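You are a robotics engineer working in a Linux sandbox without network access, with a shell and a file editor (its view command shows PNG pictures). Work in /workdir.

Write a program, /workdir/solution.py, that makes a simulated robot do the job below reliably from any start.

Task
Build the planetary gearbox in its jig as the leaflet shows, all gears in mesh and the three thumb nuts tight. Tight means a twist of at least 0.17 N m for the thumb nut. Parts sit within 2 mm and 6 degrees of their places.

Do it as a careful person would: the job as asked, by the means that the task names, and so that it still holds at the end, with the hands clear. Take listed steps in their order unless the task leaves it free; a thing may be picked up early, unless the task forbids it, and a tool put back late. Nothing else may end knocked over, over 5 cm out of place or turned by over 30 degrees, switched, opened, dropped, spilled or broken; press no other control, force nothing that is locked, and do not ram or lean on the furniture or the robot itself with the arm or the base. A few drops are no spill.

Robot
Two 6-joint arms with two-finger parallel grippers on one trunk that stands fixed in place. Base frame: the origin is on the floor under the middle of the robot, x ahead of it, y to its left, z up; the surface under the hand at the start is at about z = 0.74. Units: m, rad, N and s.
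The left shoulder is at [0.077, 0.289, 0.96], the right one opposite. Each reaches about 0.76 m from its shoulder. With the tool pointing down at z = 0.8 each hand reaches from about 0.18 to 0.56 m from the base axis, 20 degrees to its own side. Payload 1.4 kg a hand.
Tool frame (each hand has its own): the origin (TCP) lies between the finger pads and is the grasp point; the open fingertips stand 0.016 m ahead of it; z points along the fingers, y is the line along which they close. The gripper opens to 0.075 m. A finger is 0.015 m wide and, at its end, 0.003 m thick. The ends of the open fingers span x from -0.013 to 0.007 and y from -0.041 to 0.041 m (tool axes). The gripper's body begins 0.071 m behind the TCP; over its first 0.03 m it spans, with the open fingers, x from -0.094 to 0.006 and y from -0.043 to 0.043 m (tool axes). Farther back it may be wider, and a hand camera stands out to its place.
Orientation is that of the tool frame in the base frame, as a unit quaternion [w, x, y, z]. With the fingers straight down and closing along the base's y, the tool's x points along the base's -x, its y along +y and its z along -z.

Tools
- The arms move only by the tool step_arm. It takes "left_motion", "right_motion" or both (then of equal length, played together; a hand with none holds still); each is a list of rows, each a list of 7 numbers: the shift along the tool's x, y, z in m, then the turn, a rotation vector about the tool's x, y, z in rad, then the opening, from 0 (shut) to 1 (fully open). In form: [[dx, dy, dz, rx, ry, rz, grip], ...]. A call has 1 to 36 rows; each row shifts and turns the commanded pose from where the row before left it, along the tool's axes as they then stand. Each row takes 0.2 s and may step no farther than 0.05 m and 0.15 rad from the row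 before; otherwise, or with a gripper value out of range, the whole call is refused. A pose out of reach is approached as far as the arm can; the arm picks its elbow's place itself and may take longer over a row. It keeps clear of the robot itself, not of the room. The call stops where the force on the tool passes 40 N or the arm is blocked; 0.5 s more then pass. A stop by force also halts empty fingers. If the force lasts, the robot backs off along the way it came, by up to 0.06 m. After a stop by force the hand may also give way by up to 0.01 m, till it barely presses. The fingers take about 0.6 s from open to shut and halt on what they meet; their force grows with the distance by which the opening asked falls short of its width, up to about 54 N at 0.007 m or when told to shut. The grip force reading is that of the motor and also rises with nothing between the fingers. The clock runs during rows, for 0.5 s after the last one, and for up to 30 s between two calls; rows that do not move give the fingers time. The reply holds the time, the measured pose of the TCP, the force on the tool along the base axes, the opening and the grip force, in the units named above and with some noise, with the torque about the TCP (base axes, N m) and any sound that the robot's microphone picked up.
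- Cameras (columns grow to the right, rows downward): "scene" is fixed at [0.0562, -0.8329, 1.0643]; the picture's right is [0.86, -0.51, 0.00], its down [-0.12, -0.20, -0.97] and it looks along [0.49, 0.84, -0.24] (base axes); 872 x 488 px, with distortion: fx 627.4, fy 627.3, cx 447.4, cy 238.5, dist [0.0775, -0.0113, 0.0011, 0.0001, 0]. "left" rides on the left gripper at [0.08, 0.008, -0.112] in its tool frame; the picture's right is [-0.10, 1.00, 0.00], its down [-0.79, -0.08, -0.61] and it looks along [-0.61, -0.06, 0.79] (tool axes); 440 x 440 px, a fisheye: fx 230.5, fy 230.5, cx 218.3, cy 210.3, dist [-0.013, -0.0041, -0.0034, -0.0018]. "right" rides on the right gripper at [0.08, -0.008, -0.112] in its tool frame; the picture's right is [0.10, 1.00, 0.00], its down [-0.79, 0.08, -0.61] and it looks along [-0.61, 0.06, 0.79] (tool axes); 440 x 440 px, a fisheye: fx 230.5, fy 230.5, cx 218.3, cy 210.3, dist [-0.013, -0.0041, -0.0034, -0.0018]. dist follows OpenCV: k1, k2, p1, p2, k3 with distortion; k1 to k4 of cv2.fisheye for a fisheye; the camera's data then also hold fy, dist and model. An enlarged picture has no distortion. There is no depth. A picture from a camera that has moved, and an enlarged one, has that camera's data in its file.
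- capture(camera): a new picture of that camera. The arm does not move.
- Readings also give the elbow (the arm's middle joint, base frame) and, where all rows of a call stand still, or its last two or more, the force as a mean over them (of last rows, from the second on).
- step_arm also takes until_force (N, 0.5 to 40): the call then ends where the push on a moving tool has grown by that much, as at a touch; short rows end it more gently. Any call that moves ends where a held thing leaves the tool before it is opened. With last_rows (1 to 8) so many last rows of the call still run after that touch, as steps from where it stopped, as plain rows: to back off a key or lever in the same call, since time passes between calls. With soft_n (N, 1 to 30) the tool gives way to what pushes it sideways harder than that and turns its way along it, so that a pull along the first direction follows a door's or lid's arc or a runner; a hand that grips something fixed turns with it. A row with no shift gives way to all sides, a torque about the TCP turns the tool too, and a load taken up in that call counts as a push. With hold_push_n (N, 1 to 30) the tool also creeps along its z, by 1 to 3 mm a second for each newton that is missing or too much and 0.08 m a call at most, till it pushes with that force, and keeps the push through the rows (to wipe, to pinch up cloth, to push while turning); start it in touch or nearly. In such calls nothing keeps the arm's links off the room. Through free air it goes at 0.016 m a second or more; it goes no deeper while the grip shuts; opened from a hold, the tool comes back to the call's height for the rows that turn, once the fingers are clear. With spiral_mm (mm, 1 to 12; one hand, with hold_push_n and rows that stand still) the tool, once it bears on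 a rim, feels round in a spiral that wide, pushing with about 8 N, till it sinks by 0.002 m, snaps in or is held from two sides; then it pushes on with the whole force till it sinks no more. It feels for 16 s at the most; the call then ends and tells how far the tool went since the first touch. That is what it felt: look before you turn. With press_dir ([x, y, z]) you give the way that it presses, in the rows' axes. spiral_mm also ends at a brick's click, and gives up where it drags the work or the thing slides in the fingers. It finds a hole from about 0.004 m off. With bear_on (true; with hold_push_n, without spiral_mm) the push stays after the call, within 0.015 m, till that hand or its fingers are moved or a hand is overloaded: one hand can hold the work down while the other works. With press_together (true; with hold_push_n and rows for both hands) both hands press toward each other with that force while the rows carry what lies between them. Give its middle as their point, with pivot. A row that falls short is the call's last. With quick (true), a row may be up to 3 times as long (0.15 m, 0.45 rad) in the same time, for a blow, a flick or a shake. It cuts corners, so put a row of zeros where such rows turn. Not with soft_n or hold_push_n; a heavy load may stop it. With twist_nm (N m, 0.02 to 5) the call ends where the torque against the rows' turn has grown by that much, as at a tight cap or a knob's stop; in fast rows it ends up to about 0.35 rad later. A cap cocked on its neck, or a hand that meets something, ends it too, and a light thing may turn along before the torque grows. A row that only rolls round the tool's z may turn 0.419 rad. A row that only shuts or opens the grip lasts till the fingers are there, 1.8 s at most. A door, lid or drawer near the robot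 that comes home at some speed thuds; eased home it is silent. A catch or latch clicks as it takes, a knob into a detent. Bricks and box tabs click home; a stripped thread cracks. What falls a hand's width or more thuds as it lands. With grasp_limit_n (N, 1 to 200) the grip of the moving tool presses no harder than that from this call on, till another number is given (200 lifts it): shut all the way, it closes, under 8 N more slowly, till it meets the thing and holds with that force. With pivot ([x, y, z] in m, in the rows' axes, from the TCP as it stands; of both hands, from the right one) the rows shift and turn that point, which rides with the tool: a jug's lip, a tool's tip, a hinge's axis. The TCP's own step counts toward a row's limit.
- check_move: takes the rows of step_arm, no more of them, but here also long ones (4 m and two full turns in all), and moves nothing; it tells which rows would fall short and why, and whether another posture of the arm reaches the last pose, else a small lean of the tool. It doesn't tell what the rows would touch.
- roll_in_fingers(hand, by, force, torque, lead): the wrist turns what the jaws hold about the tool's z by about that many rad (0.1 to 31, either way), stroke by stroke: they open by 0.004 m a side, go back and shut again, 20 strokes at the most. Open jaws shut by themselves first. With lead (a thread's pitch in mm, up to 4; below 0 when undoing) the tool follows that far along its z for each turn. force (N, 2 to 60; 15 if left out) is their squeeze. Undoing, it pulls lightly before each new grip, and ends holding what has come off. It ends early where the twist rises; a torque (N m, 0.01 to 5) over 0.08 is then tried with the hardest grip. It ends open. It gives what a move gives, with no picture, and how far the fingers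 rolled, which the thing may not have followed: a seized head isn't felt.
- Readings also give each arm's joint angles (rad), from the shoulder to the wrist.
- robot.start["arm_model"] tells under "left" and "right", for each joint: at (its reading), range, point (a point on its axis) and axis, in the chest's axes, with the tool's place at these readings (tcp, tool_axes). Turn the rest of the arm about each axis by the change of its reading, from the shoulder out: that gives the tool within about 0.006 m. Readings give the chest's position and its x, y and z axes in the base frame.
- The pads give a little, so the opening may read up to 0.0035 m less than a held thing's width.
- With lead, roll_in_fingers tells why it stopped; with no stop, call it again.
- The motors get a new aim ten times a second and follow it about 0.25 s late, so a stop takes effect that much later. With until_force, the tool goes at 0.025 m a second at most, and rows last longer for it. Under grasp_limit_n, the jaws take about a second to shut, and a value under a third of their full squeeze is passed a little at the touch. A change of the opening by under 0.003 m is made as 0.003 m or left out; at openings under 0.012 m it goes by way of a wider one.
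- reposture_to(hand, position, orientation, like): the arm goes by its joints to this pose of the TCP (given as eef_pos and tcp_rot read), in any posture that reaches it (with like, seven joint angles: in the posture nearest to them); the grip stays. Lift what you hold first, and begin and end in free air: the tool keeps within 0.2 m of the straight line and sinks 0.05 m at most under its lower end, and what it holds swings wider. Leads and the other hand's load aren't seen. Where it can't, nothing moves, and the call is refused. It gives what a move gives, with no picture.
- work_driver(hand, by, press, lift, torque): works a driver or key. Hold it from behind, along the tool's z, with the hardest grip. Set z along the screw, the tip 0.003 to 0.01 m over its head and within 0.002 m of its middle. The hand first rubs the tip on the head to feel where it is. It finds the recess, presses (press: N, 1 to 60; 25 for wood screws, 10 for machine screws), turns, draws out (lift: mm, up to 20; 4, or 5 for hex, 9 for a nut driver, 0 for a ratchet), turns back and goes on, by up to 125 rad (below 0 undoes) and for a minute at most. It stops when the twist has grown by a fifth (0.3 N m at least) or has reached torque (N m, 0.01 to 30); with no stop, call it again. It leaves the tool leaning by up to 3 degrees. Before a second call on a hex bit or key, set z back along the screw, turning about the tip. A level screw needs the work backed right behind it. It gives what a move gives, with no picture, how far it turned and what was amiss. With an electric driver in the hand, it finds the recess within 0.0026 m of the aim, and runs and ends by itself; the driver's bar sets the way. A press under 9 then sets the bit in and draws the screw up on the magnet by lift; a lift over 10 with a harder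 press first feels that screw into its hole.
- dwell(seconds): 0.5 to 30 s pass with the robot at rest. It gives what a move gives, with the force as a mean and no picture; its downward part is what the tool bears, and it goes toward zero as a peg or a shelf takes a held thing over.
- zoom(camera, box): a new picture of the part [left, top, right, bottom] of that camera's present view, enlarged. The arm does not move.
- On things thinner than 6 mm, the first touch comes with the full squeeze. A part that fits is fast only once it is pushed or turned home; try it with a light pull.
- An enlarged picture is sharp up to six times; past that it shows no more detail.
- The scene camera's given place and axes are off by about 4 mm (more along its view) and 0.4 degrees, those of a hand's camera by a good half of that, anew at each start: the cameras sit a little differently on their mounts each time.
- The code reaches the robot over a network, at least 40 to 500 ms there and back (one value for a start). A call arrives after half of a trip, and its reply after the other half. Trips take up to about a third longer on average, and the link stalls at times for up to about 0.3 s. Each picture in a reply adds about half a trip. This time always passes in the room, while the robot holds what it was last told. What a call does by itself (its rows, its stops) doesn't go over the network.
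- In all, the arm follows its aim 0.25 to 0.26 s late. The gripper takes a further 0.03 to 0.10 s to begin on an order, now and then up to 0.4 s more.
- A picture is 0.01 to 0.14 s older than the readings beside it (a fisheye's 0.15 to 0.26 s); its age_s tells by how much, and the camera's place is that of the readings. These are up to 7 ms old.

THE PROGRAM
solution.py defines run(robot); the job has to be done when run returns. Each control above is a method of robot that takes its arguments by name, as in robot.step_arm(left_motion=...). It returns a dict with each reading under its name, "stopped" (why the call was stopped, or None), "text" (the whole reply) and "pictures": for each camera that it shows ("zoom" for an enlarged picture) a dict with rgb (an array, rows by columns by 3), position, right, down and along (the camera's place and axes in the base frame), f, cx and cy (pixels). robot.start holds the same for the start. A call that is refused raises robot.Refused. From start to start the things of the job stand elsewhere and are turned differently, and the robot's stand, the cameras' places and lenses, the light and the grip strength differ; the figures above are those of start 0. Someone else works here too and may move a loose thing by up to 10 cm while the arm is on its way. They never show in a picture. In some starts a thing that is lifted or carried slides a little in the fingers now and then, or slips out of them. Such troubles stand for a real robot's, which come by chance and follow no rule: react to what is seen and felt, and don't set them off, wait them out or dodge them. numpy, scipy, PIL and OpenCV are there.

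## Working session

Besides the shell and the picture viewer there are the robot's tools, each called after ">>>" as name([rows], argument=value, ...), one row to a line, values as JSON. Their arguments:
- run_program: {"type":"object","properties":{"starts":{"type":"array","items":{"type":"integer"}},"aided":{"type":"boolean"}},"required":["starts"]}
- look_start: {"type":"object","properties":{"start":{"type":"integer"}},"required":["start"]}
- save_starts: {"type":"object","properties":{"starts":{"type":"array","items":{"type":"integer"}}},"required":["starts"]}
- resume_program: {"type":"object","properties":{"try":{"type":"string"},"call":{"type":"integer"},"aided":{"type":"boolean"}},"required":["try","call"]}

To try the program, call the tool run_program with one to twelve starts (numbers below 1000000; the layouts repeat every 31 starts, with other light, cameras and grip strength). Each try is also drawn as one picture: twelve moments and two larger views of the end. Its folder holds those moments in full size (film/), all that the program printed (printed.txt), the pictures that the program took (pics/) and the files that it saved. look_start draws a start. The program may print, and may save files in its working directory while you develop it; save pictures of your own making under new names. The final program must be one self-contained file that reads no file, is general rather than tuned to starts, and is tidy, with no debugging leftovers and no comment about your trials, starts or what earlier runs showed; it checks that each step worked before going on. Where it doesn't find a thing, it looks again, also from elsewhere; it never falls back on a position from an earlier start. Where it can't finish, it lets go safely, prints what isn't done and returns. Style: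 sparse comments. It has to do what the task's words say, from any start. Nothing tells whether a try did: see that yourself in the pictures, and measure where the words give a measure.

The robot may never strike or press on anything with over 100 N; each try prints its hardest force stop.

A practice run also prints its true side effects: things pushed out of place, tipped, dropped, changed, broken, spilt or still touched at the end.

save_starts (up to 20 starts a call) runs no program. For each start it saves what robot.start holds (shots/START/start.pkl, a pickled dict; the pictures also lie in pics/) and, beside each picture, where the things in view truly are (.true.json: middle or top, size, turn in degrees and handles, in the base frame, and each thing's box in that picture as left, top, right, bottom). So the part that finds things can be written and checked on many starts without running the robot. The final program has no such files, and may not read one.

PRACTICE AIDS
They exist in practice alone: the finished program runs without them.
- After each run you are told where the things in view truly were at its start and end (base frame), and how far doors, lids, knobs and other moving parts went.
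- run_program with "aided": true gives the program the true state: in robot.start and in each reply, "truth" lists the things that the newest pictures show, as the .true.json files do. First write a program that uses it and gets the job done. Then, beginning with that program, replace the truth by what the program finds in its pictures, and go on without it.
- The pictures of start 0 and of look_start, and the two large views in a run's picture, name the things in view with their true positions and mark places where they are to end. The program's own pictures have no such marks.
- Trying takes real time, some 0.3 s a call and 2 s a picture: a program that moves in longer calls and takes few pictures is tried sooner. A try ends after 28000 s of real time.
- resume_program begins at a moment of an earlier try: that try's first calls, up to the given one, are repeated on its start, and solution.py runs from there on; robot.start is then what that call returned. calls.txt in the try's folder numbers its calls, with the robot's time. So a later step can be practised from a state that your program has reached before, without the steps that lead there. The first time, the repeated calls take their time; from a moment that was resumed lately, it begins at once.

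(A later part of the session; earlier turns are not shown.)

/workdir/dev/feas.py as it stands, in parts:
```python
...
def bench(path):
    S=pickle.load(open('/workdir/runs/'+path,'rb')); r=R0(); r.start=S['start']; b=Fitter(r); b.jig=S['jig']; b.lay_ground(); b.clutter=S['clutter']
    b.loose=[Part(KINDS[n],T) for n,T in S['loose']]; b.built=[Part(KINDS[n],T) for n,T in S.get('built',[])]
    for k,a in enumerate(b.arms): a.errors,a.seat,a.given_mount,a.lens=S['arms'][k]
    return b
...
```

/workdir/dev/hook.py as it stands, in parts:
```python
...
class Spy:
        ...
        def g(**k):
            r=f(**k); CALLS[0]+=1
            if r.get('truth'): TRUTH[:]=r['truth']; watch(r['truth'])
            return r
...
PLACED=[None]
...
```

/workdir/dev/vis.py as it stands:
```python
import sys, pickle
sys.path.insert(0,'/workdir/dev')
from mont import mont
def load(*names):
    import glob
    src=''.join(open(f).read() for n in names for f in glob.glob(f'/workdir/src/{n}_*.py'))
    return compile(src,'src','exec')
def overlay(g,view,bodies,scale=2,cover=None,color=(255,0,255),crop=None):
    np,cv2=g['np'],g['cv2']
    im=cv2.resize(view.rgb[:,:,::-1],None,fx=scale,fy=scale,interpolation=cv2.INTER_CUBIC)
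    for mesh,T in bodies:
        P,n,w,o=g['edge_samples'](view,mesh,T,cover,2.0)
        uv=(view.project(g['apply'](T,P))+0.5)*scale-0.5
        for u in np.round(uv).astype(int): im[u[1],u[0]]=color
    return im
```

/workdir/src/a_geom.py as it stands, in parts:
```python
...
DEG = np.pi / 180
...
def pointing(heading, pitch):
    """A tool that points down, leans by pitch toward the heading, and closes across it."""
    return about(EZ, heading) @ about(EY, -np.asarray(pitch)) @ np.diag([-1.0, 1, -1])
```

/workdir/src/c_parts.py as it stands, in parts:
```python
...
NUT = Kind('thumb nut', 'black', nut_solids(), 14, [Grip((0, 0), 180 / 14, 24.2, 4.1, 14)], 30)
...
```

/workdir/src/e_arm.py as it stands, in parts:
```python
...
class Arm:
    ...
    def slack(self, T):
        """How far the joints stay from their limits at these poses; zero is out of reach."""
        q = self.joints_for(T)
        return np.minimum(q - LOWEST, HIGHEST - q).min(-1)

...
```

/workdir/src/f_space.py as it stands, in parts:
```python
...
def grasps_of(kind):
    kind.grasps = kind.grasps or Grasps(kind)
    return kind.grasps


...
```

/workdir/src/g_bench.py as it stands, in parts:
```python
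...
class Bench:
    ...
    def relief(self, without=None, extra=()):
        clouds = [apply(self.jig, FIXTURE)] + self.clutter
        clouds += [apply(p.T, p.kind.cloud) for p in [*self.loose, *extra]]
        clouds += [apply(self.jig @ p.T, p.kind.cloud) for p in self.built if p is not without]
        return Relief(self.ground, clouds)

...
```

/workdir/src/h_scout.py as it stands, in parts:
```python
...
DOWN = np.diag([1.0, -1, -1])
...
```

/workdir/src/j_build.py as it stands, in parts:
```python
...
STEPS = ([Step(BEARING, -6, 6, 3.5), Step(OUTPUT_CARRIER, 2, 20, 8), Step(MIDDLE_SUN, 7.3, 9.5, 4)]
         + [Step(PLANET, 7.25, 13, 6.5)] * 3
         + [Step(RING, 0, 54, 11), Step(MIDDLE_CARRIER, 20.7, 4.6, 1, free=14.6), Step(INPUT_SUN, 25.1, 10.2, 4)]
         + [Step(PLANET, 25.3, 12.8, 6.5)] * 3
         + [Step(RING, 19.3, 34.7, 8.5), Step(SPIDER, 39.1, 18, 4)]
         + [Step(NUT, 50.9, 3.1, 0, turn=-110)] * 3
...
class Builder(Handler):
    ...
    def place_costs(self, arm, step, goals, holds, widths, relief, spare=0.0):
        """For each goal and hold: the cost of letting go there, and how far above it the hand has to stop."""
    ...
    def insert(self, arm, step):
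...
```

>>> run_program(starts=[3,5,23,24,8,6,12,11,21,0], aided=true)

```text
start 3: the program ran to its end; ended at 327 s after 234 calls; force stops 0; side effects: none; picture: runs/021_start3/film.png
truly, at the start (base frame, m): output bearing middle [0.381, -0.203, 0.758], turned -110.0 degrees; output carrier middle [0.596, -0.199, 0.772], turned 76.0 degrees; middle carrier middle [0.48, -0.277, 0.77], turned -110.0 degrees; middle sun gear middle [0.339, -0.301, 0.759], turned -127.0 degrees; input sun gear middle [0.374, -0.023, 0.77], turned 175.0 degrees; planet gear middle [0.53, 0.292, 0.746], turned -82.0 degrees; planet gear middle [0.402, 0.237, 0.76], turned -93.0 degrees; planet gear middle [0.441, 0.037, 0.76], turned 98.0 degrees; planet gear middle [0.347, 0.243, 0.754], turned 59.0 degrees; planet gear middle [0.347, 0.027, 0.754], turned 156.0 degrees; planet gear middle [0.428, 0.106, 0.76], turned 124.0 degrees; ring gear middle [0.556, 0.206, 0.764], turned -84.0 degrees; ring gear middle [0.556, 0.069, 0.764], turned -94.0 degrees; gearbox spider middle [0.563, -0.358, 0.767], turned -82.0 degrees; hand crank middle [0.473, -0.386, 0.768], turned -85.0 degrees; thumb nut middle [0.358, -0.106, 0.761], turned -8.0 degrees
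truly, at the end (base frame, m): output bearing middle [0.49, -0.08, 0.776], turned -49.0 degrees; output carrier middle [0.485, -0.079, 0.778], turned 87.0 degrees; middle carrier middle [0.48, -0.277, 0.77], turned -110.0 degrees; middle sun gear middle [0.339, -0.301, 0.759], turned -127.0 degrees; input sun gear middle [0.374, -0.023, 0.77], turned 175.0 degrees; planet gear middle [0.53, 0.292, 0.746], turned -82.0 degrees; planet gear middle [0.402, 0.237, 0.76], turned -93.0 degrees; planet gear middle [0.441, 0.037, 0.76], turned 98.0 degrees; planet gear middle [0.347, 0.243, 0.754], turned 59.0 degrees; planet gear middle [0.347, 0.027, 0.754], turned 156.0 degrees; planet gear middle [0.428, 0.106, 0.76], turned 124.0 degrees; ring gear middle [0.556, 0.206, 0.764], turned -84.0 degrees; ring gear middle [0.556, 0.069, 0.764], turned -94.0 degrees; gearbox spider middle [0.563, -0.358, 0.767], turned -82.0 degrees; hand crank middle [0.473, -0.386, 0.768], turned -85.0 degrees; thumb nut middle [0.542, -0.08, 0.835], turned -10.0 degrees
The gearbox is built and its thumb nuts are tight.

start 5: the program ran to its end; ended at 611 s after 421 calls; force stops 0; side effects: none; picture: runs/021_start5/film.png
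truly, at the start (base frame, m): output bearing middle [0.469, -0.159, 0.758], turned 144.0 degrees; output carrier middle [0.685, -0.109, 0.772], turned 34.0 degrees; middle carrier middle [0.58, -0.177, 0.77], turned -110.0 degrees; middle sun gear middle [0.418, -0.28, 0.75], turned -158.0 degrees; input sun gear middle [0.486, 0.08, 0.77], turned -121.0 degrees; planet gear middle [0.448, 0.235, 0.754], turned -28.0 degrees; planet gear middle [0.553, 0.166, 0.76], turned -86.0 degrees; planet gear middle [0.597, 0.366, 0.76], turned -101.0 degrees; planet gear middle [0.52, 0.275, 0.76], turned -23.0 degrees; planet gear middle [0.524, 0.393, 0.746], turned 166.0 degrees; planet gear middle [0.466, 0.377, 0.754], turned 90.0 degrees; ring gear middle [0.723, 0.301, 0.764], turned -174.0 degrees; ring gear middle [0.656, 0.169, 0.764], turned -94.0 degrees; gearbox spider middle [0.663, -0.258, 0.767], turned -82.0 degrees; hand crank middle [0.535, -0.295, 0.768], turned 116.0 degrees; thumb nut middle [0.462, 0.015, 0.761], turned -59.0 degrees
truly, at the end (base frame, m): output bearing middle [0.59, 0.02, 0.776], turned 160.0 degrees; output carrier middle [0.585, 0.023, 0.778], turned 55.0 degrees; middle carrier middle [0.58, -0.177, 0.77], turned -110.0 degrees; middle sun gear middle [0.418, -0.28, 0.75], turned -158.0 degrees; input sun gear middle [0.486, 0.08, 0.77], turned -121.0 degrees; planet gear middle [0.447, 0.235, 0.754], turned -26.0 degrees; planet gear middle [0.553, 0.166, 0.76], turned -86.0 degrees; planet gear middle [0.597, 0.366, 0.76], turned -101.0 degrees; planet gear middle [0.52, 0.275, 0.76], turned -23.0 degrees; planet gear middle [0.524, 0.393, 0.746], turned 166.0 degrees; planet gear middle [0.466, 0.377, 0.754], turned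 90.0 degrees; ring gear middle [0.723, 0.301, 0.764], turned -174.0 degrees; ring gear middle [0.656, 0.169, 0.764], turned -94.0 degrees; gearbox spider middle [0.663, -0.258, 0.767], turned -82.0 degrees; hand crank middle [0.535, -0.294, 0.768], turned 116.0 degrees; thumb nut middle [0.563, 0.065, 0.835], turned -60.0 degrees
Stopped: the thumb nut cannot be got hold of the right way. Not done: thumb nut.

start 23: the program ran to its end; ended at 744 s after 457 calls; force stops 0; side effects: none; picture: runs/021_start23/film.png
truly, at the start (base frame, m): output bearing middle [0.543, -0.295, 0.758], turned 46.0 degrees; output carrier middle [0.668, -0.179, 0.774], turned -78.0 degrees; middle carrier middle [0.58, -0.227, 0.77], turned -110.0 degrees; middle sun gear middle [0.488, -0.316, 0.768], turned 65.0 degrees; input sun gear middle [0.447, -0.403, 0.756], turned 177.0 degrees; planet gear middle [0.463, 0.24, 0.76], turned -2.0 degrees; planet gear middle [0.531, 0.07, 0.76], turned 139.0 degrees; planet gear middle [0.485, 0.146, 0.76], turned -95.0 degrees; planet gear middle [0.472, 0.059, 0.76], turned -165.0 degrees; planet gear middle [0.476, 0.35, 0.746], turned -96.0 degrees; planet gear middle [0.527, 0.318, 0.76], turned -9.0 degrees; ring gear middle [0.666, 0.27, 0.764], turned 39.0 degrees; ring gear middle [0.656, 0.119, 0.764], turned -94.0 degrees; gearbox spider middle [0.663, -0.308, 0.767], turned -82.0 degrees; hand crank middle [0.483, -0.099, 0.768], turned -115.0 degrees; thumb nut middle [0.521, -0.406, 0.747], turned 22.0 degrees
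truly, at the end (base frame, m): output bearing middle [0.59, -0.03, 0.776], turned 116.0 degrees; output carrier middle [0.594, -0.026, 0.778], turned -47.0 degrees; middle carrier middle [0.58, -0.227, 0.77], turned -110.0 degrees; middle sun gear middle [0.488, -0.316, 0.768], turned 65.0 degrees; input sun gear middle [0.447, -0.403, 0.756], turned 177.0 degrees; planet gear middle [0.463, 0.24, 0.76], turned -2.0 degrees; planet gear middle [0.531, 0.07, 0.76], turned 139.0 degrees; planet gear middle [0.485, 0.146, 0.76], turned -95.0 degrees; planet gear middle [0.472, 0.059, 0.76], turned -165.0 degrees; planet gear middle [0.476, 0.35, 0.746], turned -96.0 degrees; planet gear middle [0.527, 0.318, 0.76], turned -9.0 degrees; ring gear middle [0.666, 0.27, 0.764], turned 39.0 degrees; ring gear middle [0.656, 0.119, 0.764], turned -94.0 degrees; gearbox spider middle [0.663, -0.308, 0.767], turned -82.0 degrees; hand crank middle [0.483, -0.099, 0.768], turned -115.0 degrees; thumb nut middle [0.564, 0.015, 0.835], turned -9.0 degrees
Stopped: the thumb nut is not where it was thought to be. Not done: thumb nut.

start 24: the program ran to its end; ended at 569 s after 335 calls; force stops 0; side effects: none; picture: runs/021_start24/film.png
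truly, at the start (base frame, m): output bearing middle [0.398, -0.104, 0.752], turned -80.0 degrees; output carrier middle [0.639, -0.163, 0.773], turned 104.0 degrees; middle carrier middle [0.53, -0.227, 0.77], turned -110.0 degrees; middle sun gear middle [0.439, -0.28, 0.768], turned 80.0 degrees; input sun gear middle [0.354, -0.214, 0.751], turned 73.0 degrees; planet gear middle [0.433, 0.308, 0.76], turned -175.0 degrees; planet gear middle [0.394, 0.203, 0.753], turned -90.0 degrees; planet gear middle [0.415, 0.02, 0.76], turned 143.0 degrees; planet gear middle [0.408, 0.256, 0.76], turned 74.0 degrees; planet gear middle [0.496, 0.339, 0.746], turned -20.0 degrees; planet gear middle [0.393, 0.135, 0.752], turned 53.0 degrees; ring gear middle [0.681, 0.267, 0.763], turned 36.0 degrees; ring gear middle [0.61, 0.128, 0.764], turned 0.0 degrees; gearbox spider middle [0.613, -0.308, 0.767], turned -82.0 degrees; hand crank middle [0.499, -0.329, 0.768], turned 31.0 degrees; thumb nut middle [0.542, -0.406, 0.747], turned 117.0 degrees
truly, at the end (base frame, m): output bearing middle [0.541, -0.03, 0.776], turned 95.0 degrees; output carrier middle [0.535, -0.03, 0.778], turned 90.0 degrees; middle carrier middle [0.531, -0.227, 0.77], turned -110.0 degrees; middle sun gear middle [0.439, -0.28, 0.768], turned 80.0 degrees; input sun gear middle [0.354, -0.214, 0.751], turned 73.0 degrees; planet gear middle [0.433, 0.308, 0.76], turned -175.0 degrees; planet gear middle [0.394, 0.203, 0.753], turned -90.0 degrees; planet gear middle [0.415, 0.02, 0.76], turned 143.0 degrees; planet gear middle [0.408, 0.256, 0.76], turned 74.0 degrees; planet gear middle [0.496, 0.339, 0.746], turned -20.0 degrees; planet gear middle [0.393, 0.135, 0.752], turned 52.0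 degrees; ring gear middle [0.682, 0.267, 0.763], turned 36.0 degrees; ring gear middle [0.61, 0.128, 0.764], turned 0.0 degrees; gearbox spider middle [0.613, -0.308, 0.767], turned -82.0 degrees; hand crank middle [0.499, -0.329, 0.768], turned 31.0 degrees; thumb nut middle [0.515, 0.015, 0.835], turned 42.0 degrees
Stopped: the thumb nut is not where it was thought to be. Not done: thumb nut.

start 8: the program ran to its end; ended at 460 s after 315 calls; force stops 0; side effects: none; picture: runs/021_start8/film.png
truly, at the start (base frame, m): output bearing middle [0.515, -0.092, 0.758], turned -90.0 degrees; output carrier middle [0.658, -0.135, 0.772], turned 1.0 degrees; middle carrier middle [0.53, -0.177, 0.77], turned -110.0 degrees; middle sun gear middle [0.421, -0.104, 0.768], turned 174.0 degrees; input sun gear middle [0.464, -0.157, 0.77], turned 11.0 degrees; planet gear middle [0.439, 0.104, 0.76], turned -96.0 degrees; planet gear middle [0.411, 0.274, 0.76], turned -39.0 degrees; planet gear middle [0.498, 0.367, 0.76], turned -92.0 degrees; planet gear middle [0.412, 0.39, 0.746], turned -18.0 degrees; planet gear middle [0.393, -0.001, 0.753], turned 91.0 degrees; planet gear middle [0.429, 0.206, 0.76], turned -178.0 degrees; ring gear middle [0.66, 0.362, 0.76], turned -61.0 degrees; ring gear middle [0.614, 0.194, 0.764], turned -148.0 degrees; gearbox spider middle [0.613, -0.258, 0.767], turned -82.0 degrees; hand crank middle [0.371, -0.27, 0.749], turned -99.0 degrees; thumb nut middle [0.395, -0.054, 0.75], turned -29.0 degrees
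truly, at the end (base frame, m): output bearing middle [0.541, 0.019, 0.776], turned -79.0 degrees; output carrier middle [0.541, 0.025, 0.778], turned -6.0 degrees; middle carrier middle [0.531, -0.177, 0.77], turned -110.0 degrees; middle sun gear middle [0.421, -0.104, 0.768], turned 174.0 degrees; input sun gear middle [0.464, -0.157, 0.77], turned 11.0 degrees; planet gear middle [0.439, 0.104, 0.76], turned -96.0 degrees; planet gear middle [0.412, 0.274, 0.76], turned -39.0 degrees; planet gear middle [0.498, 0.367, 0.76], turned -92.0 degrees; planet gear middle [0.412, 0.39, 0.746], turned -18.0 degrees; planet gear middle [0.393, -0.001, 0.753], turned 91.0 degrees; planet gear middle [0.429, 0.206, 0.76], turned -178.0 degrees; ring gear middle [0.66, 0.362, 0.76], turned -61.0 degrees; ring gear middle [0.614, 0.194, 0.764], turned -148.0 degrees; gearbox spider middle [0.613, -0.258, 0.767], turned -82.0 degrees; hand crank middle [0.371, -0.27, 0.749], turned -99.0 degrees; thumb nut middle [0.515, 0.064, 0.835], turned 42.0 degrees
The gearbox is built and its thumb nuts are tight.

start 6: the program ran to its end; ended at 590 s after 446 calls; force stops 0; side effects: none; picture: runs/021_start6/film.png
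truly, at the start (base frame, m): output bearing middle [0.476, -0.043, 0.758], turned 105.0 degrees; output carrier middle [0.7, -0.1, 0.772], turned 163.0 degrees; middle carrier middle [0.58, -0.327, 0.77], turned -110.0 degrees; middle sun gear middle [0.498, -0.255, 0.768], turned -83.0 degrees; input sun gear middle [0.495, -0.312, 0.77], turned -99.0 degrees; planet gear middle [0.541, -0.004, 0.76], turned -84.0 degrees; planet gear middle [0.548, 0.108, 0.76], turned -79.0 degrees; planet gear middle [0.447, 0.144, 0.754], turned 155.0 degrees; planet gear middle [0.448, 0.245, 0.746], turned 134.0 degrees; planet gear middle [0.491, -0.097, 0.76], turned 110.0 degrees; planet gear middle [0.515, 0.216, 0.76], turned -75.0 degrees; ring gear middle [0.69, 0.187, 0.764], turned -8.0 degrees; ring gear middle [0.634, 0.008, 0.764], turned 89.0 degrees; gearbox spider middle [0.663, -0.408, 0.767], turned -82.0 degrees; hand crank middle [0.569, -0.425, 0.768], turned 58.0 degrees; thumb nut middle [0.445, -0.399, 0.75], turned -70.0 degrees
truly, at the end (base frame, m): output bearing middle [0.59, -0.13, 0.776], turned 125.0 degrees; output carrier middle [0.592, -0.136, 0.778], turned -165.0 degrees; middle carrier middle [0.58, -0.327, 0.77], turned -110.0 degrees; middle sun gear middle [0.498, -0.255, 0.768], turned -83.0 degrees; input sun gear middle [0.495, -0.312, 0.77], turned -99.0 degrees; planet gear middle [0.541, -0.004, 0.76], turned -84.0 degrees; planet gear middle [0.548, 0.108, 0.76], turned -79.0 degrees; planet gear middle [0.447, 0.144, 0.754], turned 155.0 degrees; planet gear middle [0.448, 0.245, 0.746], turned 134.0 degrees; planet gear middle [0.491, -0.097, 0.76], turned 110.0 degrees; planet gear middle [0.515, 0.216, 0.76], turned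 -75.0 degrees; ring gear middle [0.69, 0.187, 0.764], turned -8.0 degrees; ring gear middle [0.634, 0.008, 0.764], turned 89.0 degrees; gearbox spider middle [0.663, -0.408, 0.767], turned -82.0 degrees; hand crank middle [0.569, -0.425, 0.768], turned 58.0 degrees; thumb nut middle [0.479, -0.148, 0.761], turned 71.0 degrees
Stopped: the thumb nut cannot be got hold of the right way. Not done: thumb nut.

start 12: the program ran to its end; ended at 289 s after 215 calls; force stops 0; side effects: none; picture: runs/021_start12/film.png
truly, at the start (base frame, m): output bearing middle [0.356, 0.007, 0.758], turned -28.0 degrees; output carrier middle [0.616, -0.007, 0.772], turned -77.0 degrees; middle carrier middle [0.48, -0.177, 0.77], turned -110.0 degrees; middle sun gear middle [0.453, -0.256, 0.768], turned 168.0 degrees; input sun gear middle [0.312, -0.286, 0.751], turned 145.0 degrees; planet gear middle [0.465, 0.331, 0.76], turned -40.0 degrees; planet gear middle [0.459, 0.255, 0.76], turned 55.0 degrees; planet gear middle [0.435, 0.149, 0.76], turned -157.0 degrees; planet gear middle [0.352, 0.393, 0.746], turned 136.0 degrees; planet gear middle [0.378, 0.168, 0.76], turned 137.0 degrees; planet gear middle [0.582, 0.397, 0.746], turned 11.0 degrees; ring gear middle [0.556, 0.306, 0.764], turned -84.0 degrees; ring gear middle [0.556, 0.169, 0.764], turned -94.0 degrees; gearbox spider middle [0.563, -0.258, 0.767], turned -82.0 degrees; hand crank middle [0.471, -0.349, 0.761], turned -143.0 degrees; thumb nut middle [0.364, -0.208, 0.761], turned 164.0 degrees
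truly, at the end (base frame, m): output bearing middle [0.491, 0.02, 0.776], turned -31.0 degrees; output carrier middle [0.496, 0.023, 0.778], turned -58.0 degrees; middle carrier middle [0.481, -0.177, 0.77], turned -110.0 degrees; middle sun gear middle [0.453, -0.256, 0.768], turned 168.0 degrees; input sun gear middle [0.312, -0.286, 0.751], turned 145.0 degrees; planet gear middle [0.465, 0.331, 0.76], turned -40.0 degrees; planet gear middle [0.459, 0.255, 0.76], turned 55.0 degrees; planet gear middle [0.435, 0.149, 0.76], turned -157.0 degrees; planet gear middle [0.352, 0.393, 0.746], turned 136.0 degrees; planet gear middle [0.378, 0.168, 0.76], turned 137.0 degrees; planet gear middle [0.582, 0.397, 0.746], turned 11.0 degrees; ring gear middle [0.556, 0.306, 0.764], turned -84.0 degrees; ring gear middle [0.556, 0.169, 0.764], turned -94.0 degrees; gearbox spider middle [0.563, -0.258, 0.767], turned -82.0 degrees; hand crank middle [0.472, -0.349, 0.76], turned -144.0 degrees; thumb nut middle [0.543, 0.02, 0.835], turned 144.0 degrees
The gearbox is built and its thumb nuts are tight.

start 11: the program ran to its end; ended at 634 s after 388 calls; force stops 0; side effects: none; picture: runs/021_start11/film.png
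truly, at the start (base frame, m): output bearing middle [0.428, 0.035, 0.758], turned 22.0 degrees; output carrier middle [0.626, -0.14, 0.772], turned 31.0 degrees; middle carrier middle [0.53, -0.227, 0.77], turned -110.0 degrees; middle sun gear middle [0.367, -0.127, 0.75], turned 22.0 degrees; input sun gear middle [0.544, -0.135, 0.77], turned -106.0 degrees; planet gear middle [0.51, 0.311, 0.76], turned -87.0 degrees; planet gear middle [0.55, 0.209, 0.76], turned -43.0 degrees; planet gear middle [0.421, 0.085, 0.76], turned -68.0 degrees; planet gear middle [0.398, 0.156, 0.754], turned -62.0 degrees; planet gear middle [0.43, -0.037, 0.76], turned -172.0 degrees; planet gear middle [0.408, 0.315, 0.76], turned -135.0 degrees; ring gear middle [0.667, 0.335, 0.758], turned -79.0 degrees; ring gear middle [0.606, 0.119, 0.764], turned -94.0 degrees; gearbox spider middle [0.613, -0.308, 0.767], turned -82.0 degrees; hand crank middle [0.512, -0.353, 0.768], turned -35.0 degrees; thumb nut middle [0.395, -0.24, 0.75], turned -56.0 degrees
truly, at the end (base frame, m): output carrier middle [0.536, -0.026, 0.778], turned 44.0 degrees; middle carrier middle [0.53, -0.227, 0.77], turned -110.0 degrees; middle sun gear middle [0.367, -0.127, 0.75], turned 22.0 degrees; input sun gear middle [0.544, -0.135, 0.77], turned -106.0 degrees; planet gear middle [0.51, 0.311, 0.76], turned -87.0 degrees; planet gear middle [0.55, 0.209, 0.76], turned -43.0 degrees; planet gear middle [0.421, 0.085, 0.76], turned -68.0 degrees; planet gear middle [0.398, 0.156, 0.754], turned -61.0 degrees; planet gear middle [0.43, -0.037, 0.76], turned -172.0 degrees; planet gear middle [0.408, 0.315, 0.76], turned -135.0 degrees; ring gear middle [0.667, 0.335, 0.758], turned -79.0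 degrees; ring gear middle [0.606, 0.119, 0.764], turned -94.0 degrees; gearbox spider middle [0.613, -0.308, 0.767], turned -82.0 degrees; hand crank middle [0.512, -0.353, 0.768], turned -35.0 degrees; thumb nut middle [0.514, 0.015, 0.835], turned -9.0 degrees; thumb nut middle [0.514, -0.075, 0.835], turned 18.0 degrees
Stopped: the thumb nut cannot be got hold of the right way. Not done: thumb nut.

start 21: the program ran to its end; ended at 321 s after 220 calls; force stops 0; side effects: none; picture: runs/021_start21/film.png
truly, at the start (base frame, m): output bearing middle [0.497, -0.495, 0.744], turned 63.0 degrees; output carrier middle [0.653, -0.212, 0.772], turned 108.0 degrees; middle carrier middle [0.53, -0.327, 0.77], turned -110.0 degrees; middle sun gear middle [0.488, 0.033, 0.768], turned 168.0 degrees; input sun gear middle [0.446, -0.219, 0.77], turned -143.0 degrees; planet gear middle [0.443, 0.239, 0.746], turned -131.0 degrees; planet gear middle [0.508, 0.105, 0.76], turned 96.0 degrees; planet gear middle [0.408, 0.04, 0.76], turned -86.0 degrees; planet gear middle [0.559, 0.121, 0.76], turned 27.0 degrees; planet gear middle [0.427, -0.158, 0.76], turned -109.0 degrees; planet gear middle [0.392, -0.054, 0.753], turned 91.0 degrees; ring gear middle [0.554, 0.224, 0.764], turned -17.0 degrees; ring gear middle [0.606, 0.019, 0.764], turned -94.0 degrees; gearbox spider middle [0.613, -0.408, 0.767], turned -82.0 degrees; hand crank middle [0.515, -0.438, 0.768], turned 55.0 degrees; thumb nut middle [0.436, -0.489, 0.752], turned 117.0 degrees
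truly, at the end (base frame, m): output carrier middle [0.534, -0.132, 0.778], turned 106.0 degrees; middle carrier middle [0.53, -0.327, 0.77], turned -110.0 degrees; middle sun gear middle [0.488, 0.033, 0.768], turned 168.0 degrees; input sun gear middle [0.446, -0.219, 0.77], turned -143.0 degrees; planet gear middle [0.443, 0.239, 0.746], turned -131.0 degrees; planet gear middle [0.508, 0.105, 0.76], turned 96.0 degrees; planet gear middle [0.408, 0.04, 0.76], turned -86.0 degrees; planet gear middle [0.559, 0.121, 0.76], turned 27.0 degrees; planet gear middle [0.427, -0.158, 0.76], turned -109.0 degrees; planet gear middle [0.392, -0.054, 0.753], turned 91.0 degrees; ring gear middle [0.554, 0.224, 0.764], turned -17.0 degrees; ring gear middle [0.605, 0.019, 0.764], turned -94.0 degrees; gearbox spider middle [0.613, -0.408, 0.767], turned -82.0 degrees; hand crank middle [0.515, -0.437, 0.768], turned 56.0 degrees; thumb nut middle [0.592, -0.13, 0.835], turned 141.0 degrees; thumb nut middle [0.514, -0.085, 0.835], turned 16.0 degrees
The gearbox is built and its thumb nuts are tight.

start 0: the program ran to its end; ended at 306 s after 223 calls; force stops 0; side effects: none; picture: runs/021_start0/film.png
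truly, at the start (base frame, m): output bearing middle [0.363, -0.307, 0.758], turned -96.0 degrees; output carrier middle [0.615, -0.1, 0.772], turned 86.0 degrees; middle carrier middle [0.48, -0.227, 0.77], turned -110.0 degrees; middle sun gear middle [0.373, 0.047, 0.768], turned 140.0 degrees; input sun gear middle [0.388, -0.019, 0.77], turned 109.0 degrees; planet gear middle [0.445, 0.346, 0.746], turned -27.0 degrees; planet gear middle [0.505, 0.306, 0.76], turned 88.0 degrees; planet gear middle [0.397, 0.248, 0.76], turned 176.0 degrees; planet gear middle [0.384, 0.31, 0.76], turned 31.0 degrees; planet gear middle [0.454, 0.265, 0.76], turned 156.0 degrees; planet gear middle [0.435, 0.132, 0.76], turned 73.0 degrees; ring gear middle [0.61, 0.285, 0.764], turned 135.0 degrees; ring gear middle [0.556, 0.119, 0.764], turned -94.0 degrees; gearbox spider middle [0.563, -0.308, 0.767], turned -82.0 degrees; hand crank middle [0.409, -0.158, 0.768], turned 48.0 degrees; thumb nut middle [0.369, -0.39, 0.75], turned 114.0 degrees
truly, at the end (base frame, m): output bearing middle [0.49, -0.03, 0.776], turned 71.0 degrees; output carrier middle [0.485, -0.031, 0.778], turned 96.0 degrees; middle carrier middle [0.48, -0.227, 0.77], turned -110.0 degrees; middle sun gear middle [0.373, 0.047, 0.768], turned 140.0 degrees; input sun gear middle [0.388, -0.019, 0.77], turned 109.0 degrees; planet gear middle [0.445, 0.346, 0.746], turned -27.0 degrees; planet gear middle [0.505, 0.306, 0.76], turned 88.0 degrees; planet gear middle [0.397, 0.248, 0.76], turned 177.0 degrees; planet gear middle [0.384, 0.31, 0.76], turned 31.0 degrees; planet gear middle [0.454, 0.265, 0.76], turned 156.0 degrees; planet gear middle [0.435, 0.132, 0.76], turned 73.0 degrees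; ring gear middle [0.61, 0.285, 0.764], turned 136.0 degrees; ring gear middle [0.556, 0.119, 0.764], turned -94.0 degrees; gearbox spider middle [0.563, -0.308, 0.767], turned -82.0 degrees; hand crank middle [0.409, -0.158, 0.768], turned 48.0 degrees; thumb nut middle [0.464, 0.015, 0.835], turned -164.0 degrees
The gearbox is built and its thumb nuts are tight.
```

```bash
cd /workdir; cat > dev/tn.sh <<'EOF'
#!/bin/bash
# tn.sh RUN FROM N : picks, identifies, truth
sed -n "/$2/,\$p" /workdir/runs/$1/trace.txt | grep -E "PICK|TROUBLE|PLACED|SET DOWN|identify|TRUE|release|===|OFF${E:+|$E}" | sed -E 's/^\[ *([0-9]+)\.[0-9] #([0-9]+) r([0-9]+)\]/\1/; s/thumb nut/nut/; s/ slack.*//; s/is not where it was thought to be/lost/; s/identify/id/; s/ +/ /g' | cut -c1-${W:-120} | head -${3:-60}
EOF
chmod +x dev/tn.sh; dev/tn.sh 021_start5 "=== STEP 4" 48; echo; dev/tn.sh 021_start24 "=== STEP 4" 36
```

```text
272 === STEP 4 nut
272 PICK nut right lean 6 in part 7 tilt 1 w 24.20
278 id v107 nut OK edge 0.61 col 0.86 n 506 tilt 1 [-20.5 -376.5 -27.2] low 742.4
283 SET DOWN nut
300 release tilt 6 lean 7
302 id v110 nut OK edge 0.49 col 0.61 n 423 tilt 0 [-111.5 -120.6 -15.2] low 755.0
302 PICK nut right lean 0 in part 0 tilt 0 w 24.20
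310 id v111 nut OK edge 0.65 col 0.84 n 478 tilt 1 [-110.4 -120.2 -15.1] low 755.1
315 SET DOWN nut
329 release tilt 1 lean 1
331 id v114 nut OK edge 0.49 col 0.55 n 423 tilt 0 [-112.3 -121.3 -15.6] low 754.6
331 PICK nut right lean 0 in part 0 tilt 0 w 24.20
334 id v115 nut OK edge 0.46 col 0.57 n 491 tilt 0 [-112.3 -121.2 -15.5] low 754.7
340 SET DOWN nut
347 release tilt 1 lean 1
350 id v118 nut OK edge 0.50 col 0.56 n 418 tilt 1 [-113.1 -119.9 -15.3] low 754.9
350 PICK nut right lean 1 in part 0 tilt 1 w 24.20
352 id v119 nut OK edge 0.45 col 0.54 n 486 tilt 0 [-113.1 -119.6 -15.7] low 754.5
357 SET DOWN nut
366 release tilt 1 lean 1
368 id v122 nut OK edge 0.48 col 0.51 n 417 tilt 1 [-112.3 -120.2 -15.7] low 754.5
368 PICK nut right lean 1 in part 0 tilt 1 w 24.20
371 id v123 nut OK edge 0.45 col 0.55 n 487 tilt 0 [-112.3 -120.7 -16.0] low 754.3
376 SET DOWN nut
384 release tilt 1 lean 1
386 id v126 nut OK edge 0.48 col 0.53 n 412 tilt 1 [-111.8 -120.4 -15.5] low 754.7
386 PICK nut right lean 1 in part 0 tilt 1 w 24.20
389 id v127 nut OK edge 0.48 col 0.58 n 478 tilt 1 [-112.7 -119.0 -16.1] low 754.1
394 SET DOWN nut
402 release tilt 1 lean 1
405 id v130 nut OK edge 0.48 col 0.55 n 420 tilt 1 [-112.0 -120.4 -15.4] low 754.8
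405 PICK nut right lean 1 in part 0 tilt 1 w 24.20
407 id v131 nut OK edge 0.45 col 0.55 n 492 tilt 0 [-112.1 -120.3 -15.8] low 754.4
413 SET DOWN nut
421 release tilt 1 lean 1
423 id v134 nut OK edge 0.50 col 0.56 n 429 tilt 1 [-112.5 -119.9 -15.6] low 754.6
423 PICK nut right lean 1 in part 0 tilt 1 w 24.20
426 id v135 nut OK edge 0.47 col 0.54 n 486 tilt 0 [-113.3 -118.1 -15.7] low 754.5
431 SET DOWN nut
440 release tilt 2 lean 1
442 id v138 nut OK edge 0.51 col 0.56 n 411 tilt 1 [-112.1 -119.3 -15.7] low 754.5
442 PICK nut right lean 1 in part 0 tilt 1 w 24.20
445 id v139 nut OK edge 0.46 col 0.54 n 474 tilt 0 [-112.2 -118.8 -15.9] low 754.3
451 SET DOWN nut
461 release tilt 1 lean 1
463 id v142 nut OK edge 0.49 col 0.54 n 421 tilt 1 [-111.4 -120.0 -15.7] low 754.5
463 PICK nut right lean 1 in part 0 tilt 1 w 24.20
466 id v143 nut OK edge 0.46 col 0.54 n 484 tilt 0 [-111.4 -120.1 -16.2] low 754.1

331 === STEP 4 nut
331 PICK nut right lean 3 in part 0 tilt 3 w 24.20
339 id v114 nut OK edge 0.55 col 0.88 n 499 tilt 1 [-117.8 -367.0 -24.5] low 743.8
339 NOT PICKED width 54.2 [2.5 -4.4 25.0 -1.5 0.5 -0.0] [0.3 -0.5 0.7]
339 PICK nut right lean 1 in part 0 tilt 1 w 24.20
341 id v115 nut OK edge 0.55 col 0.87 n 483 tilt 1 [-118.0 -368.9 -23.9] low 744.4
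347 SET DOWN nut
363 release tilt 2 lean 1
365 id v118 nut OK edge 0.40 col 0.59 n 426 tilt 1 [-108.5 -38.9 -14.5] low 754.5
365 PICK nut right lean 55 in part 56 tilt 1 w 24.20
373 id v119 nut OK edge 0.57 col 0.54 n 414 tilt 0 [-112.8 -36.9 -16.9] low 752.1
373 NOT PICKED width 54.6 [3.4 -1.8 29.3 -0.4 1.1 0.7] [0.4 0.5 0.3]
373 PICK nut right lean 0 in part 0 tilt 0 w 24.20
380 id v120 nut no edge 0.37 col 0.64 n 499 tilt 1 [-107.8 -40.2 -14.9] low 754.1
380 NOT PICKED width 54.6
380 TROUBLE the nut lost
384 id v121 nut no edge 0.18 col 0.00 n 101 tilt 86 [-22.6 31.9 10.0] low 774.3
384 id v122 nut no edge 0.49 col 0.30 n 142 tilt 92 [-141.7 -163.0 -14.5] low 749.1
384 id v123 nut no edge 0.29 col 0.37 n 80 tilt 105 [-7.8 -65.1 -9.1] low 754.0
384 id v124 nut no edge 0.24 col 0.49 n 108 tilt 107 [-8.8 -68.9 4.9] low 767.9
384 id v125 nut OK edge 0.53 col 0.23 n 227 tilt 0 [-109.6 -39.4 -14.7] low 754.3
384 PICK nut right lean 56 in part 56 tilt 0 w 24.20
394 id v127 nut OK edge 0.53 col 0.61 n 464 tilt 0 [-113.0 -36.1 -17.2] low 751.8
394 NOT PICKED width 53.6 [3.4 -2.8 28.8 0.7 0.9 0.4] [-0.1 -2.5 0.9]
394 PICK nut right lean 0 in part 0 tilt 0 w 24.20
402 id v128 nut no edge 0.36 col 0.63 n 502 tilt 1 [-107.8 -40.5 -14.7] low 754.2
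402 NOT PICKED width 53.6
402 TROUBLE the nut lost
406 id v129 nut no edge 0.39 col 0.32 n 159 tilt 98 [-140.8 -164.9 -16.7] low 746.3
406 id v130 nut no edge 0.22 col 0.00 n 104 tilt 96 [-23.6 34.2 9.3] low 773.2
406 id v131 nut no edge 0.26 col 0.39 n 82 tilt 74 [-35.9 -62.9 -18.3] low 745.5
406 id v132 nut no edge 0.48 col 0.31 n 135 tilt 92 [-141.5 -163.1 -15.0] low 748.6
406 id v133 nut no edge 0.25 col 0.43 n 107 tilt 107 [-9.2 -69.4 6.4] low 769.5
406 id v134 nut OK edge 0.53 col 0.20 n 225 tilt 0 [-109.3 -39.5 -14.6] low 754.4
406 PICK nut right lean 56 in part 56 tilt 0 w 24.20
417 id v136 nut OK edge 0.56 col 0.51 n 411 tilt 0 [-112.3 -37.5 -17.0] low 752.0
```

```bash
cd /workdir; export OMP_NUM_THREADS=1; cat > dev/why2.py <<'EOF'
import sys; sys.path.insert(0,'/workdir/dev')
from feas import *
for path in sys.argv[1:]:
    b=bench(path); step=STEPS[14]; g=grasps_of(NUT); rel=b.relief(); b.built=[p for p in b.built if p.kind is not NUT]
    goals=b.goals(step).reshape(3,-1,4,4); pitch=np.round(np.arctan2(-g.T[:,0,2]*0+np.einsum('ij,j->i',g.T[:,:3,2],pointing(NUT.grips[0].angle-90*DEG,90*DEG)[:,2]),-g.T[:,2,2])/DEG)
    print(path,b.jig[:2,3].round(3))
    for G in goals:
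      for arm in b.arms:
        for turn in (-110,0):
            step.turn=turn*DEG; c=b.place_costs(arm,step,G,g.T,g.width,rel)[0].min(0)
            print('  ',(G[0,:2,3]*1e3).round(),arm.name,turn,' '.join('%d:%.1f'%(p,c[pitch==p].min()) for p in np.unique(pitch) if np.isfinite(c[pitch==p].min())))
EOF
python dev/why2.py 021_start5/state_3.pkl 021_start24/state_3.pkl; grep -h "goal" runs/021_start24/trace.txt | tail -8 | cut -c1-100; for s in 23 6 11; do echo == $s; dev/tn.sh 021_start$s "=== STEP 4" 200 | grep -v " id " | cut -c1-70 | head -14; done
```

```text
021_start5/state_3.pkl [0.58 0.03]
   [52.  0.] left -110 
   [52.  0.] left 0 42:2.9 49:2.8 56:3.4 63:4.1 70:5.0
   [52.  0.] right -110 
   [52.  0.] right 0 49:3.4 56:3.5 63:4.2 70:5.0
   [-26.  45.] left -110 35:2.5 42:2.4 49:2.8 56:3.5 63:4.4 70:5.5 77:6.7
   [-26.  45.] left 0 21:3.5 28:1.4 35:1.6 42:2.0 49:2.6 56:3.3 63:4.1 70:5.1 77:6.3
   [-26.  45.] right -110 
   [-26.  45.] right 0 42:2.5 49:2.8 56:3.3 63:4.1 70:5.0 77:6.1
   [-26. -45.] left -110 56:4.3 63:4.5 70:5.5
   [-26. -45.] left 0 -56:7.6 -49:5.5 -42:4.5 -35:5.4 35:2.0 42:2.1 49:2.6 56:3.3 63:4.1 70:5.1 77:6.1
   [-26. -45.] right -110 49:4.7 56:3.9 63:4.4
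   [-26. -45.] right 0 28:2.3 35:1.7 42:2.1 49:2.6 56:3.3 63:4.1 70:5.0 77:6.1
021_start24/state_3.pkl [ 0.535 -0.027]
   [52.  0.] left -110 63:5.9
   [52.  0.] left 0 42:2.4 49:2.7 56:3.3 63:4.1 70:5.0
   [52.  0.] right -110 56:5.3 63:4.6
   [52.  0.] right 0 35:2.0 42:2.2 49:2.6 56:3.3 63:4.1 70:5.0
   [-26.  45.] left -110 28:2.1 35:2.0 42:2.3 49:2.8 56:3.5 63:4.4 70:5.5
   [-26.  45.] left 0 -63:4.6 -56:3.8 -49:3.2 -42:2.7 -35:2.4 -28:2.4 -21:3.0 -14:3.3 -7:4.2 21:1.4 28:1.3 35:1.5 42:2.0 49:2.6 56:3.3 63:4.2 70:5.1 77:6.2
   [-26.  45.] right -110 49:3.7 56:3.9 63:4.5 70:5.7
   [-26.  45.] right 0 -56:6.6 -49:5.3 -42:4.5 -35:2.4 -28:2.6 -21:4.2 28:1.4 35:1.6 42:2.0 49:2.6 56:3.3 63:4.2 70:5.1 77:6.2
   [-26. -45.] left -110 63:5.5 70:5.6
   [-26. -45.] left 0 -70:6.4 -63:5.1 -56:4.2 -49:4.4 35:1.9 42:2.1 49:2.6 56:3.3 63:4.1 70:5.1 77:6.1
   [-26. -45.] right -110 14:3.2 21:1.7 28:1.6 35:1.9 42:2.2 49:2.8 56:3.5 63:4.5
   [-26. -45.] right 0 -63:5.2 -56:4.2 -49:3.5 -42:2.9 -35:2.4 -28:2.1 -21:2.1 -14:2.3 -7:3.2 14:1.3 21:1.0 28:1.2 35:1.5 42:2.0 49:2.7 56:3.4 63:4.3 70:5.2 77:6.5
[ 172.6 #104 r267]  goal [0.0 0.0 -6.0 -60.0] drop 2.29 lean 28 slack 0.61
[ 177.6 #108 r283]  goal [0.0 0.0 -6.0 -60.0] drop 2.86 lean 29 slack 0.70
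[ 239.4 #148 r455]  goal [0.0 0.0 2.0 -60.0] drop 0.00 lean 35 slack 1.08
[ 245.4 #152 r471]  goal [0.0 0.0 2.0 -60.0] drop 0.00 lean 35 slack 1.09
[ 272.3 #174 r551]  goal [-26.0 -45.0 50.9 0.0] drop 0.00 lean 21 slack 0.62
[ 276.4 #179 r568]  goal [-26.0 -45.0 50.9 0.0] drop 0.00 lean 21 slack 0.61
[ 308.9 #200 r680]  goal [-26.0 45.0 50.9 -77.1] drop 0.00 lean 49 slack 0.50
[ 314.3 #205 r697]  goal [-26.0 45.0 50.9 -77.1] drop 0.00 lean 49 slack 0.45
== 23
463 === STEP 4 nut
463 TROUBLE the nut lost
471 TROUBLE the nut lost
474 PICK nut right lean 47 in part 133 tilt 180 w 24.20
480 NOT PICKED width 53.9 [-2.8 -4.5 29.0 0.9 0.6 -0.3] [-1.5 -1.8 0.6
480 TROUBLE the nut lost
484 PICK nut right lean 47 in part 133 tilt 180 w 24.20
498 SET DOWN nut
514 release tilt 82 lean 47
516 PICK nut right lean 16 in part 105 tilt 89 w 24.20
530 SET DOWN nut
542 release tilt 84 lean 21
544 PICK nut right lean 23 in part 112 tilt 91 w 24.20
547 NOT PICKED width 53.9 [0.7 0.9 26.8 0.5 0.2 0.1] [-1.6 -2.4 0.5]
== 6
264 === STEP 4 nut
264 PICK nut right lean 11 in part 28 tilt 39 w 24.20
281 SET DOWN nut
281 TRUE nut [-141.4 -271.7 1.7] yaw -70 tilt 38
284 TRUE nut [-105.2 -18.9 -5.1] yaw 65 tilt 5
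291 TRUE nut [-105.2 -19.9 -16.1] yaw 65 tilt 4
293 release tilt 5 lean 27
293 TRUE nut [-106.2 -19.9 -17.1] yaw 66 tilt 0
295 PICK nut right lean 6 in part 7 tilt 1 w 24.20
302 TRUE nut [-107.2 -20.9 -15.1] yaw 67 tilt 1
303 SET DOWN nut
303 TRUE nut [-107.3 -20.9 6.9] yaw 67 tilt 1
305 TRUE nut [-106.2 -19.9 -1.1] yaw 66 tilt 1
309 TRUE nut [-105.2 -18.9 -17.1] yaw 66 tilt 1
== 11
289 === STEP 4 nut
289 PICK nut right lean 20 in part 70 tilt 90 w 24.20
307 SET DOWN nut
319 release tilt 17 lean 54
322 PICK nut right lean 0 in part 0 tilt 0 w 24.20
334 SET DOWN nut
342 release tilt 1 lean 1
344 PICK nut right lean 1 in part 0 tilt 1 w 24.20
353 SET DOWN nut
362 release tilt 1 lean 1
364 PICK nut right lean 1 in part 0 tilt 1 w 24.20
373 SET DOWN nut
386 release tilt 1 lean 1
388 PICK nut right lean 7 in part 7 tilt 0 w 24.20
```

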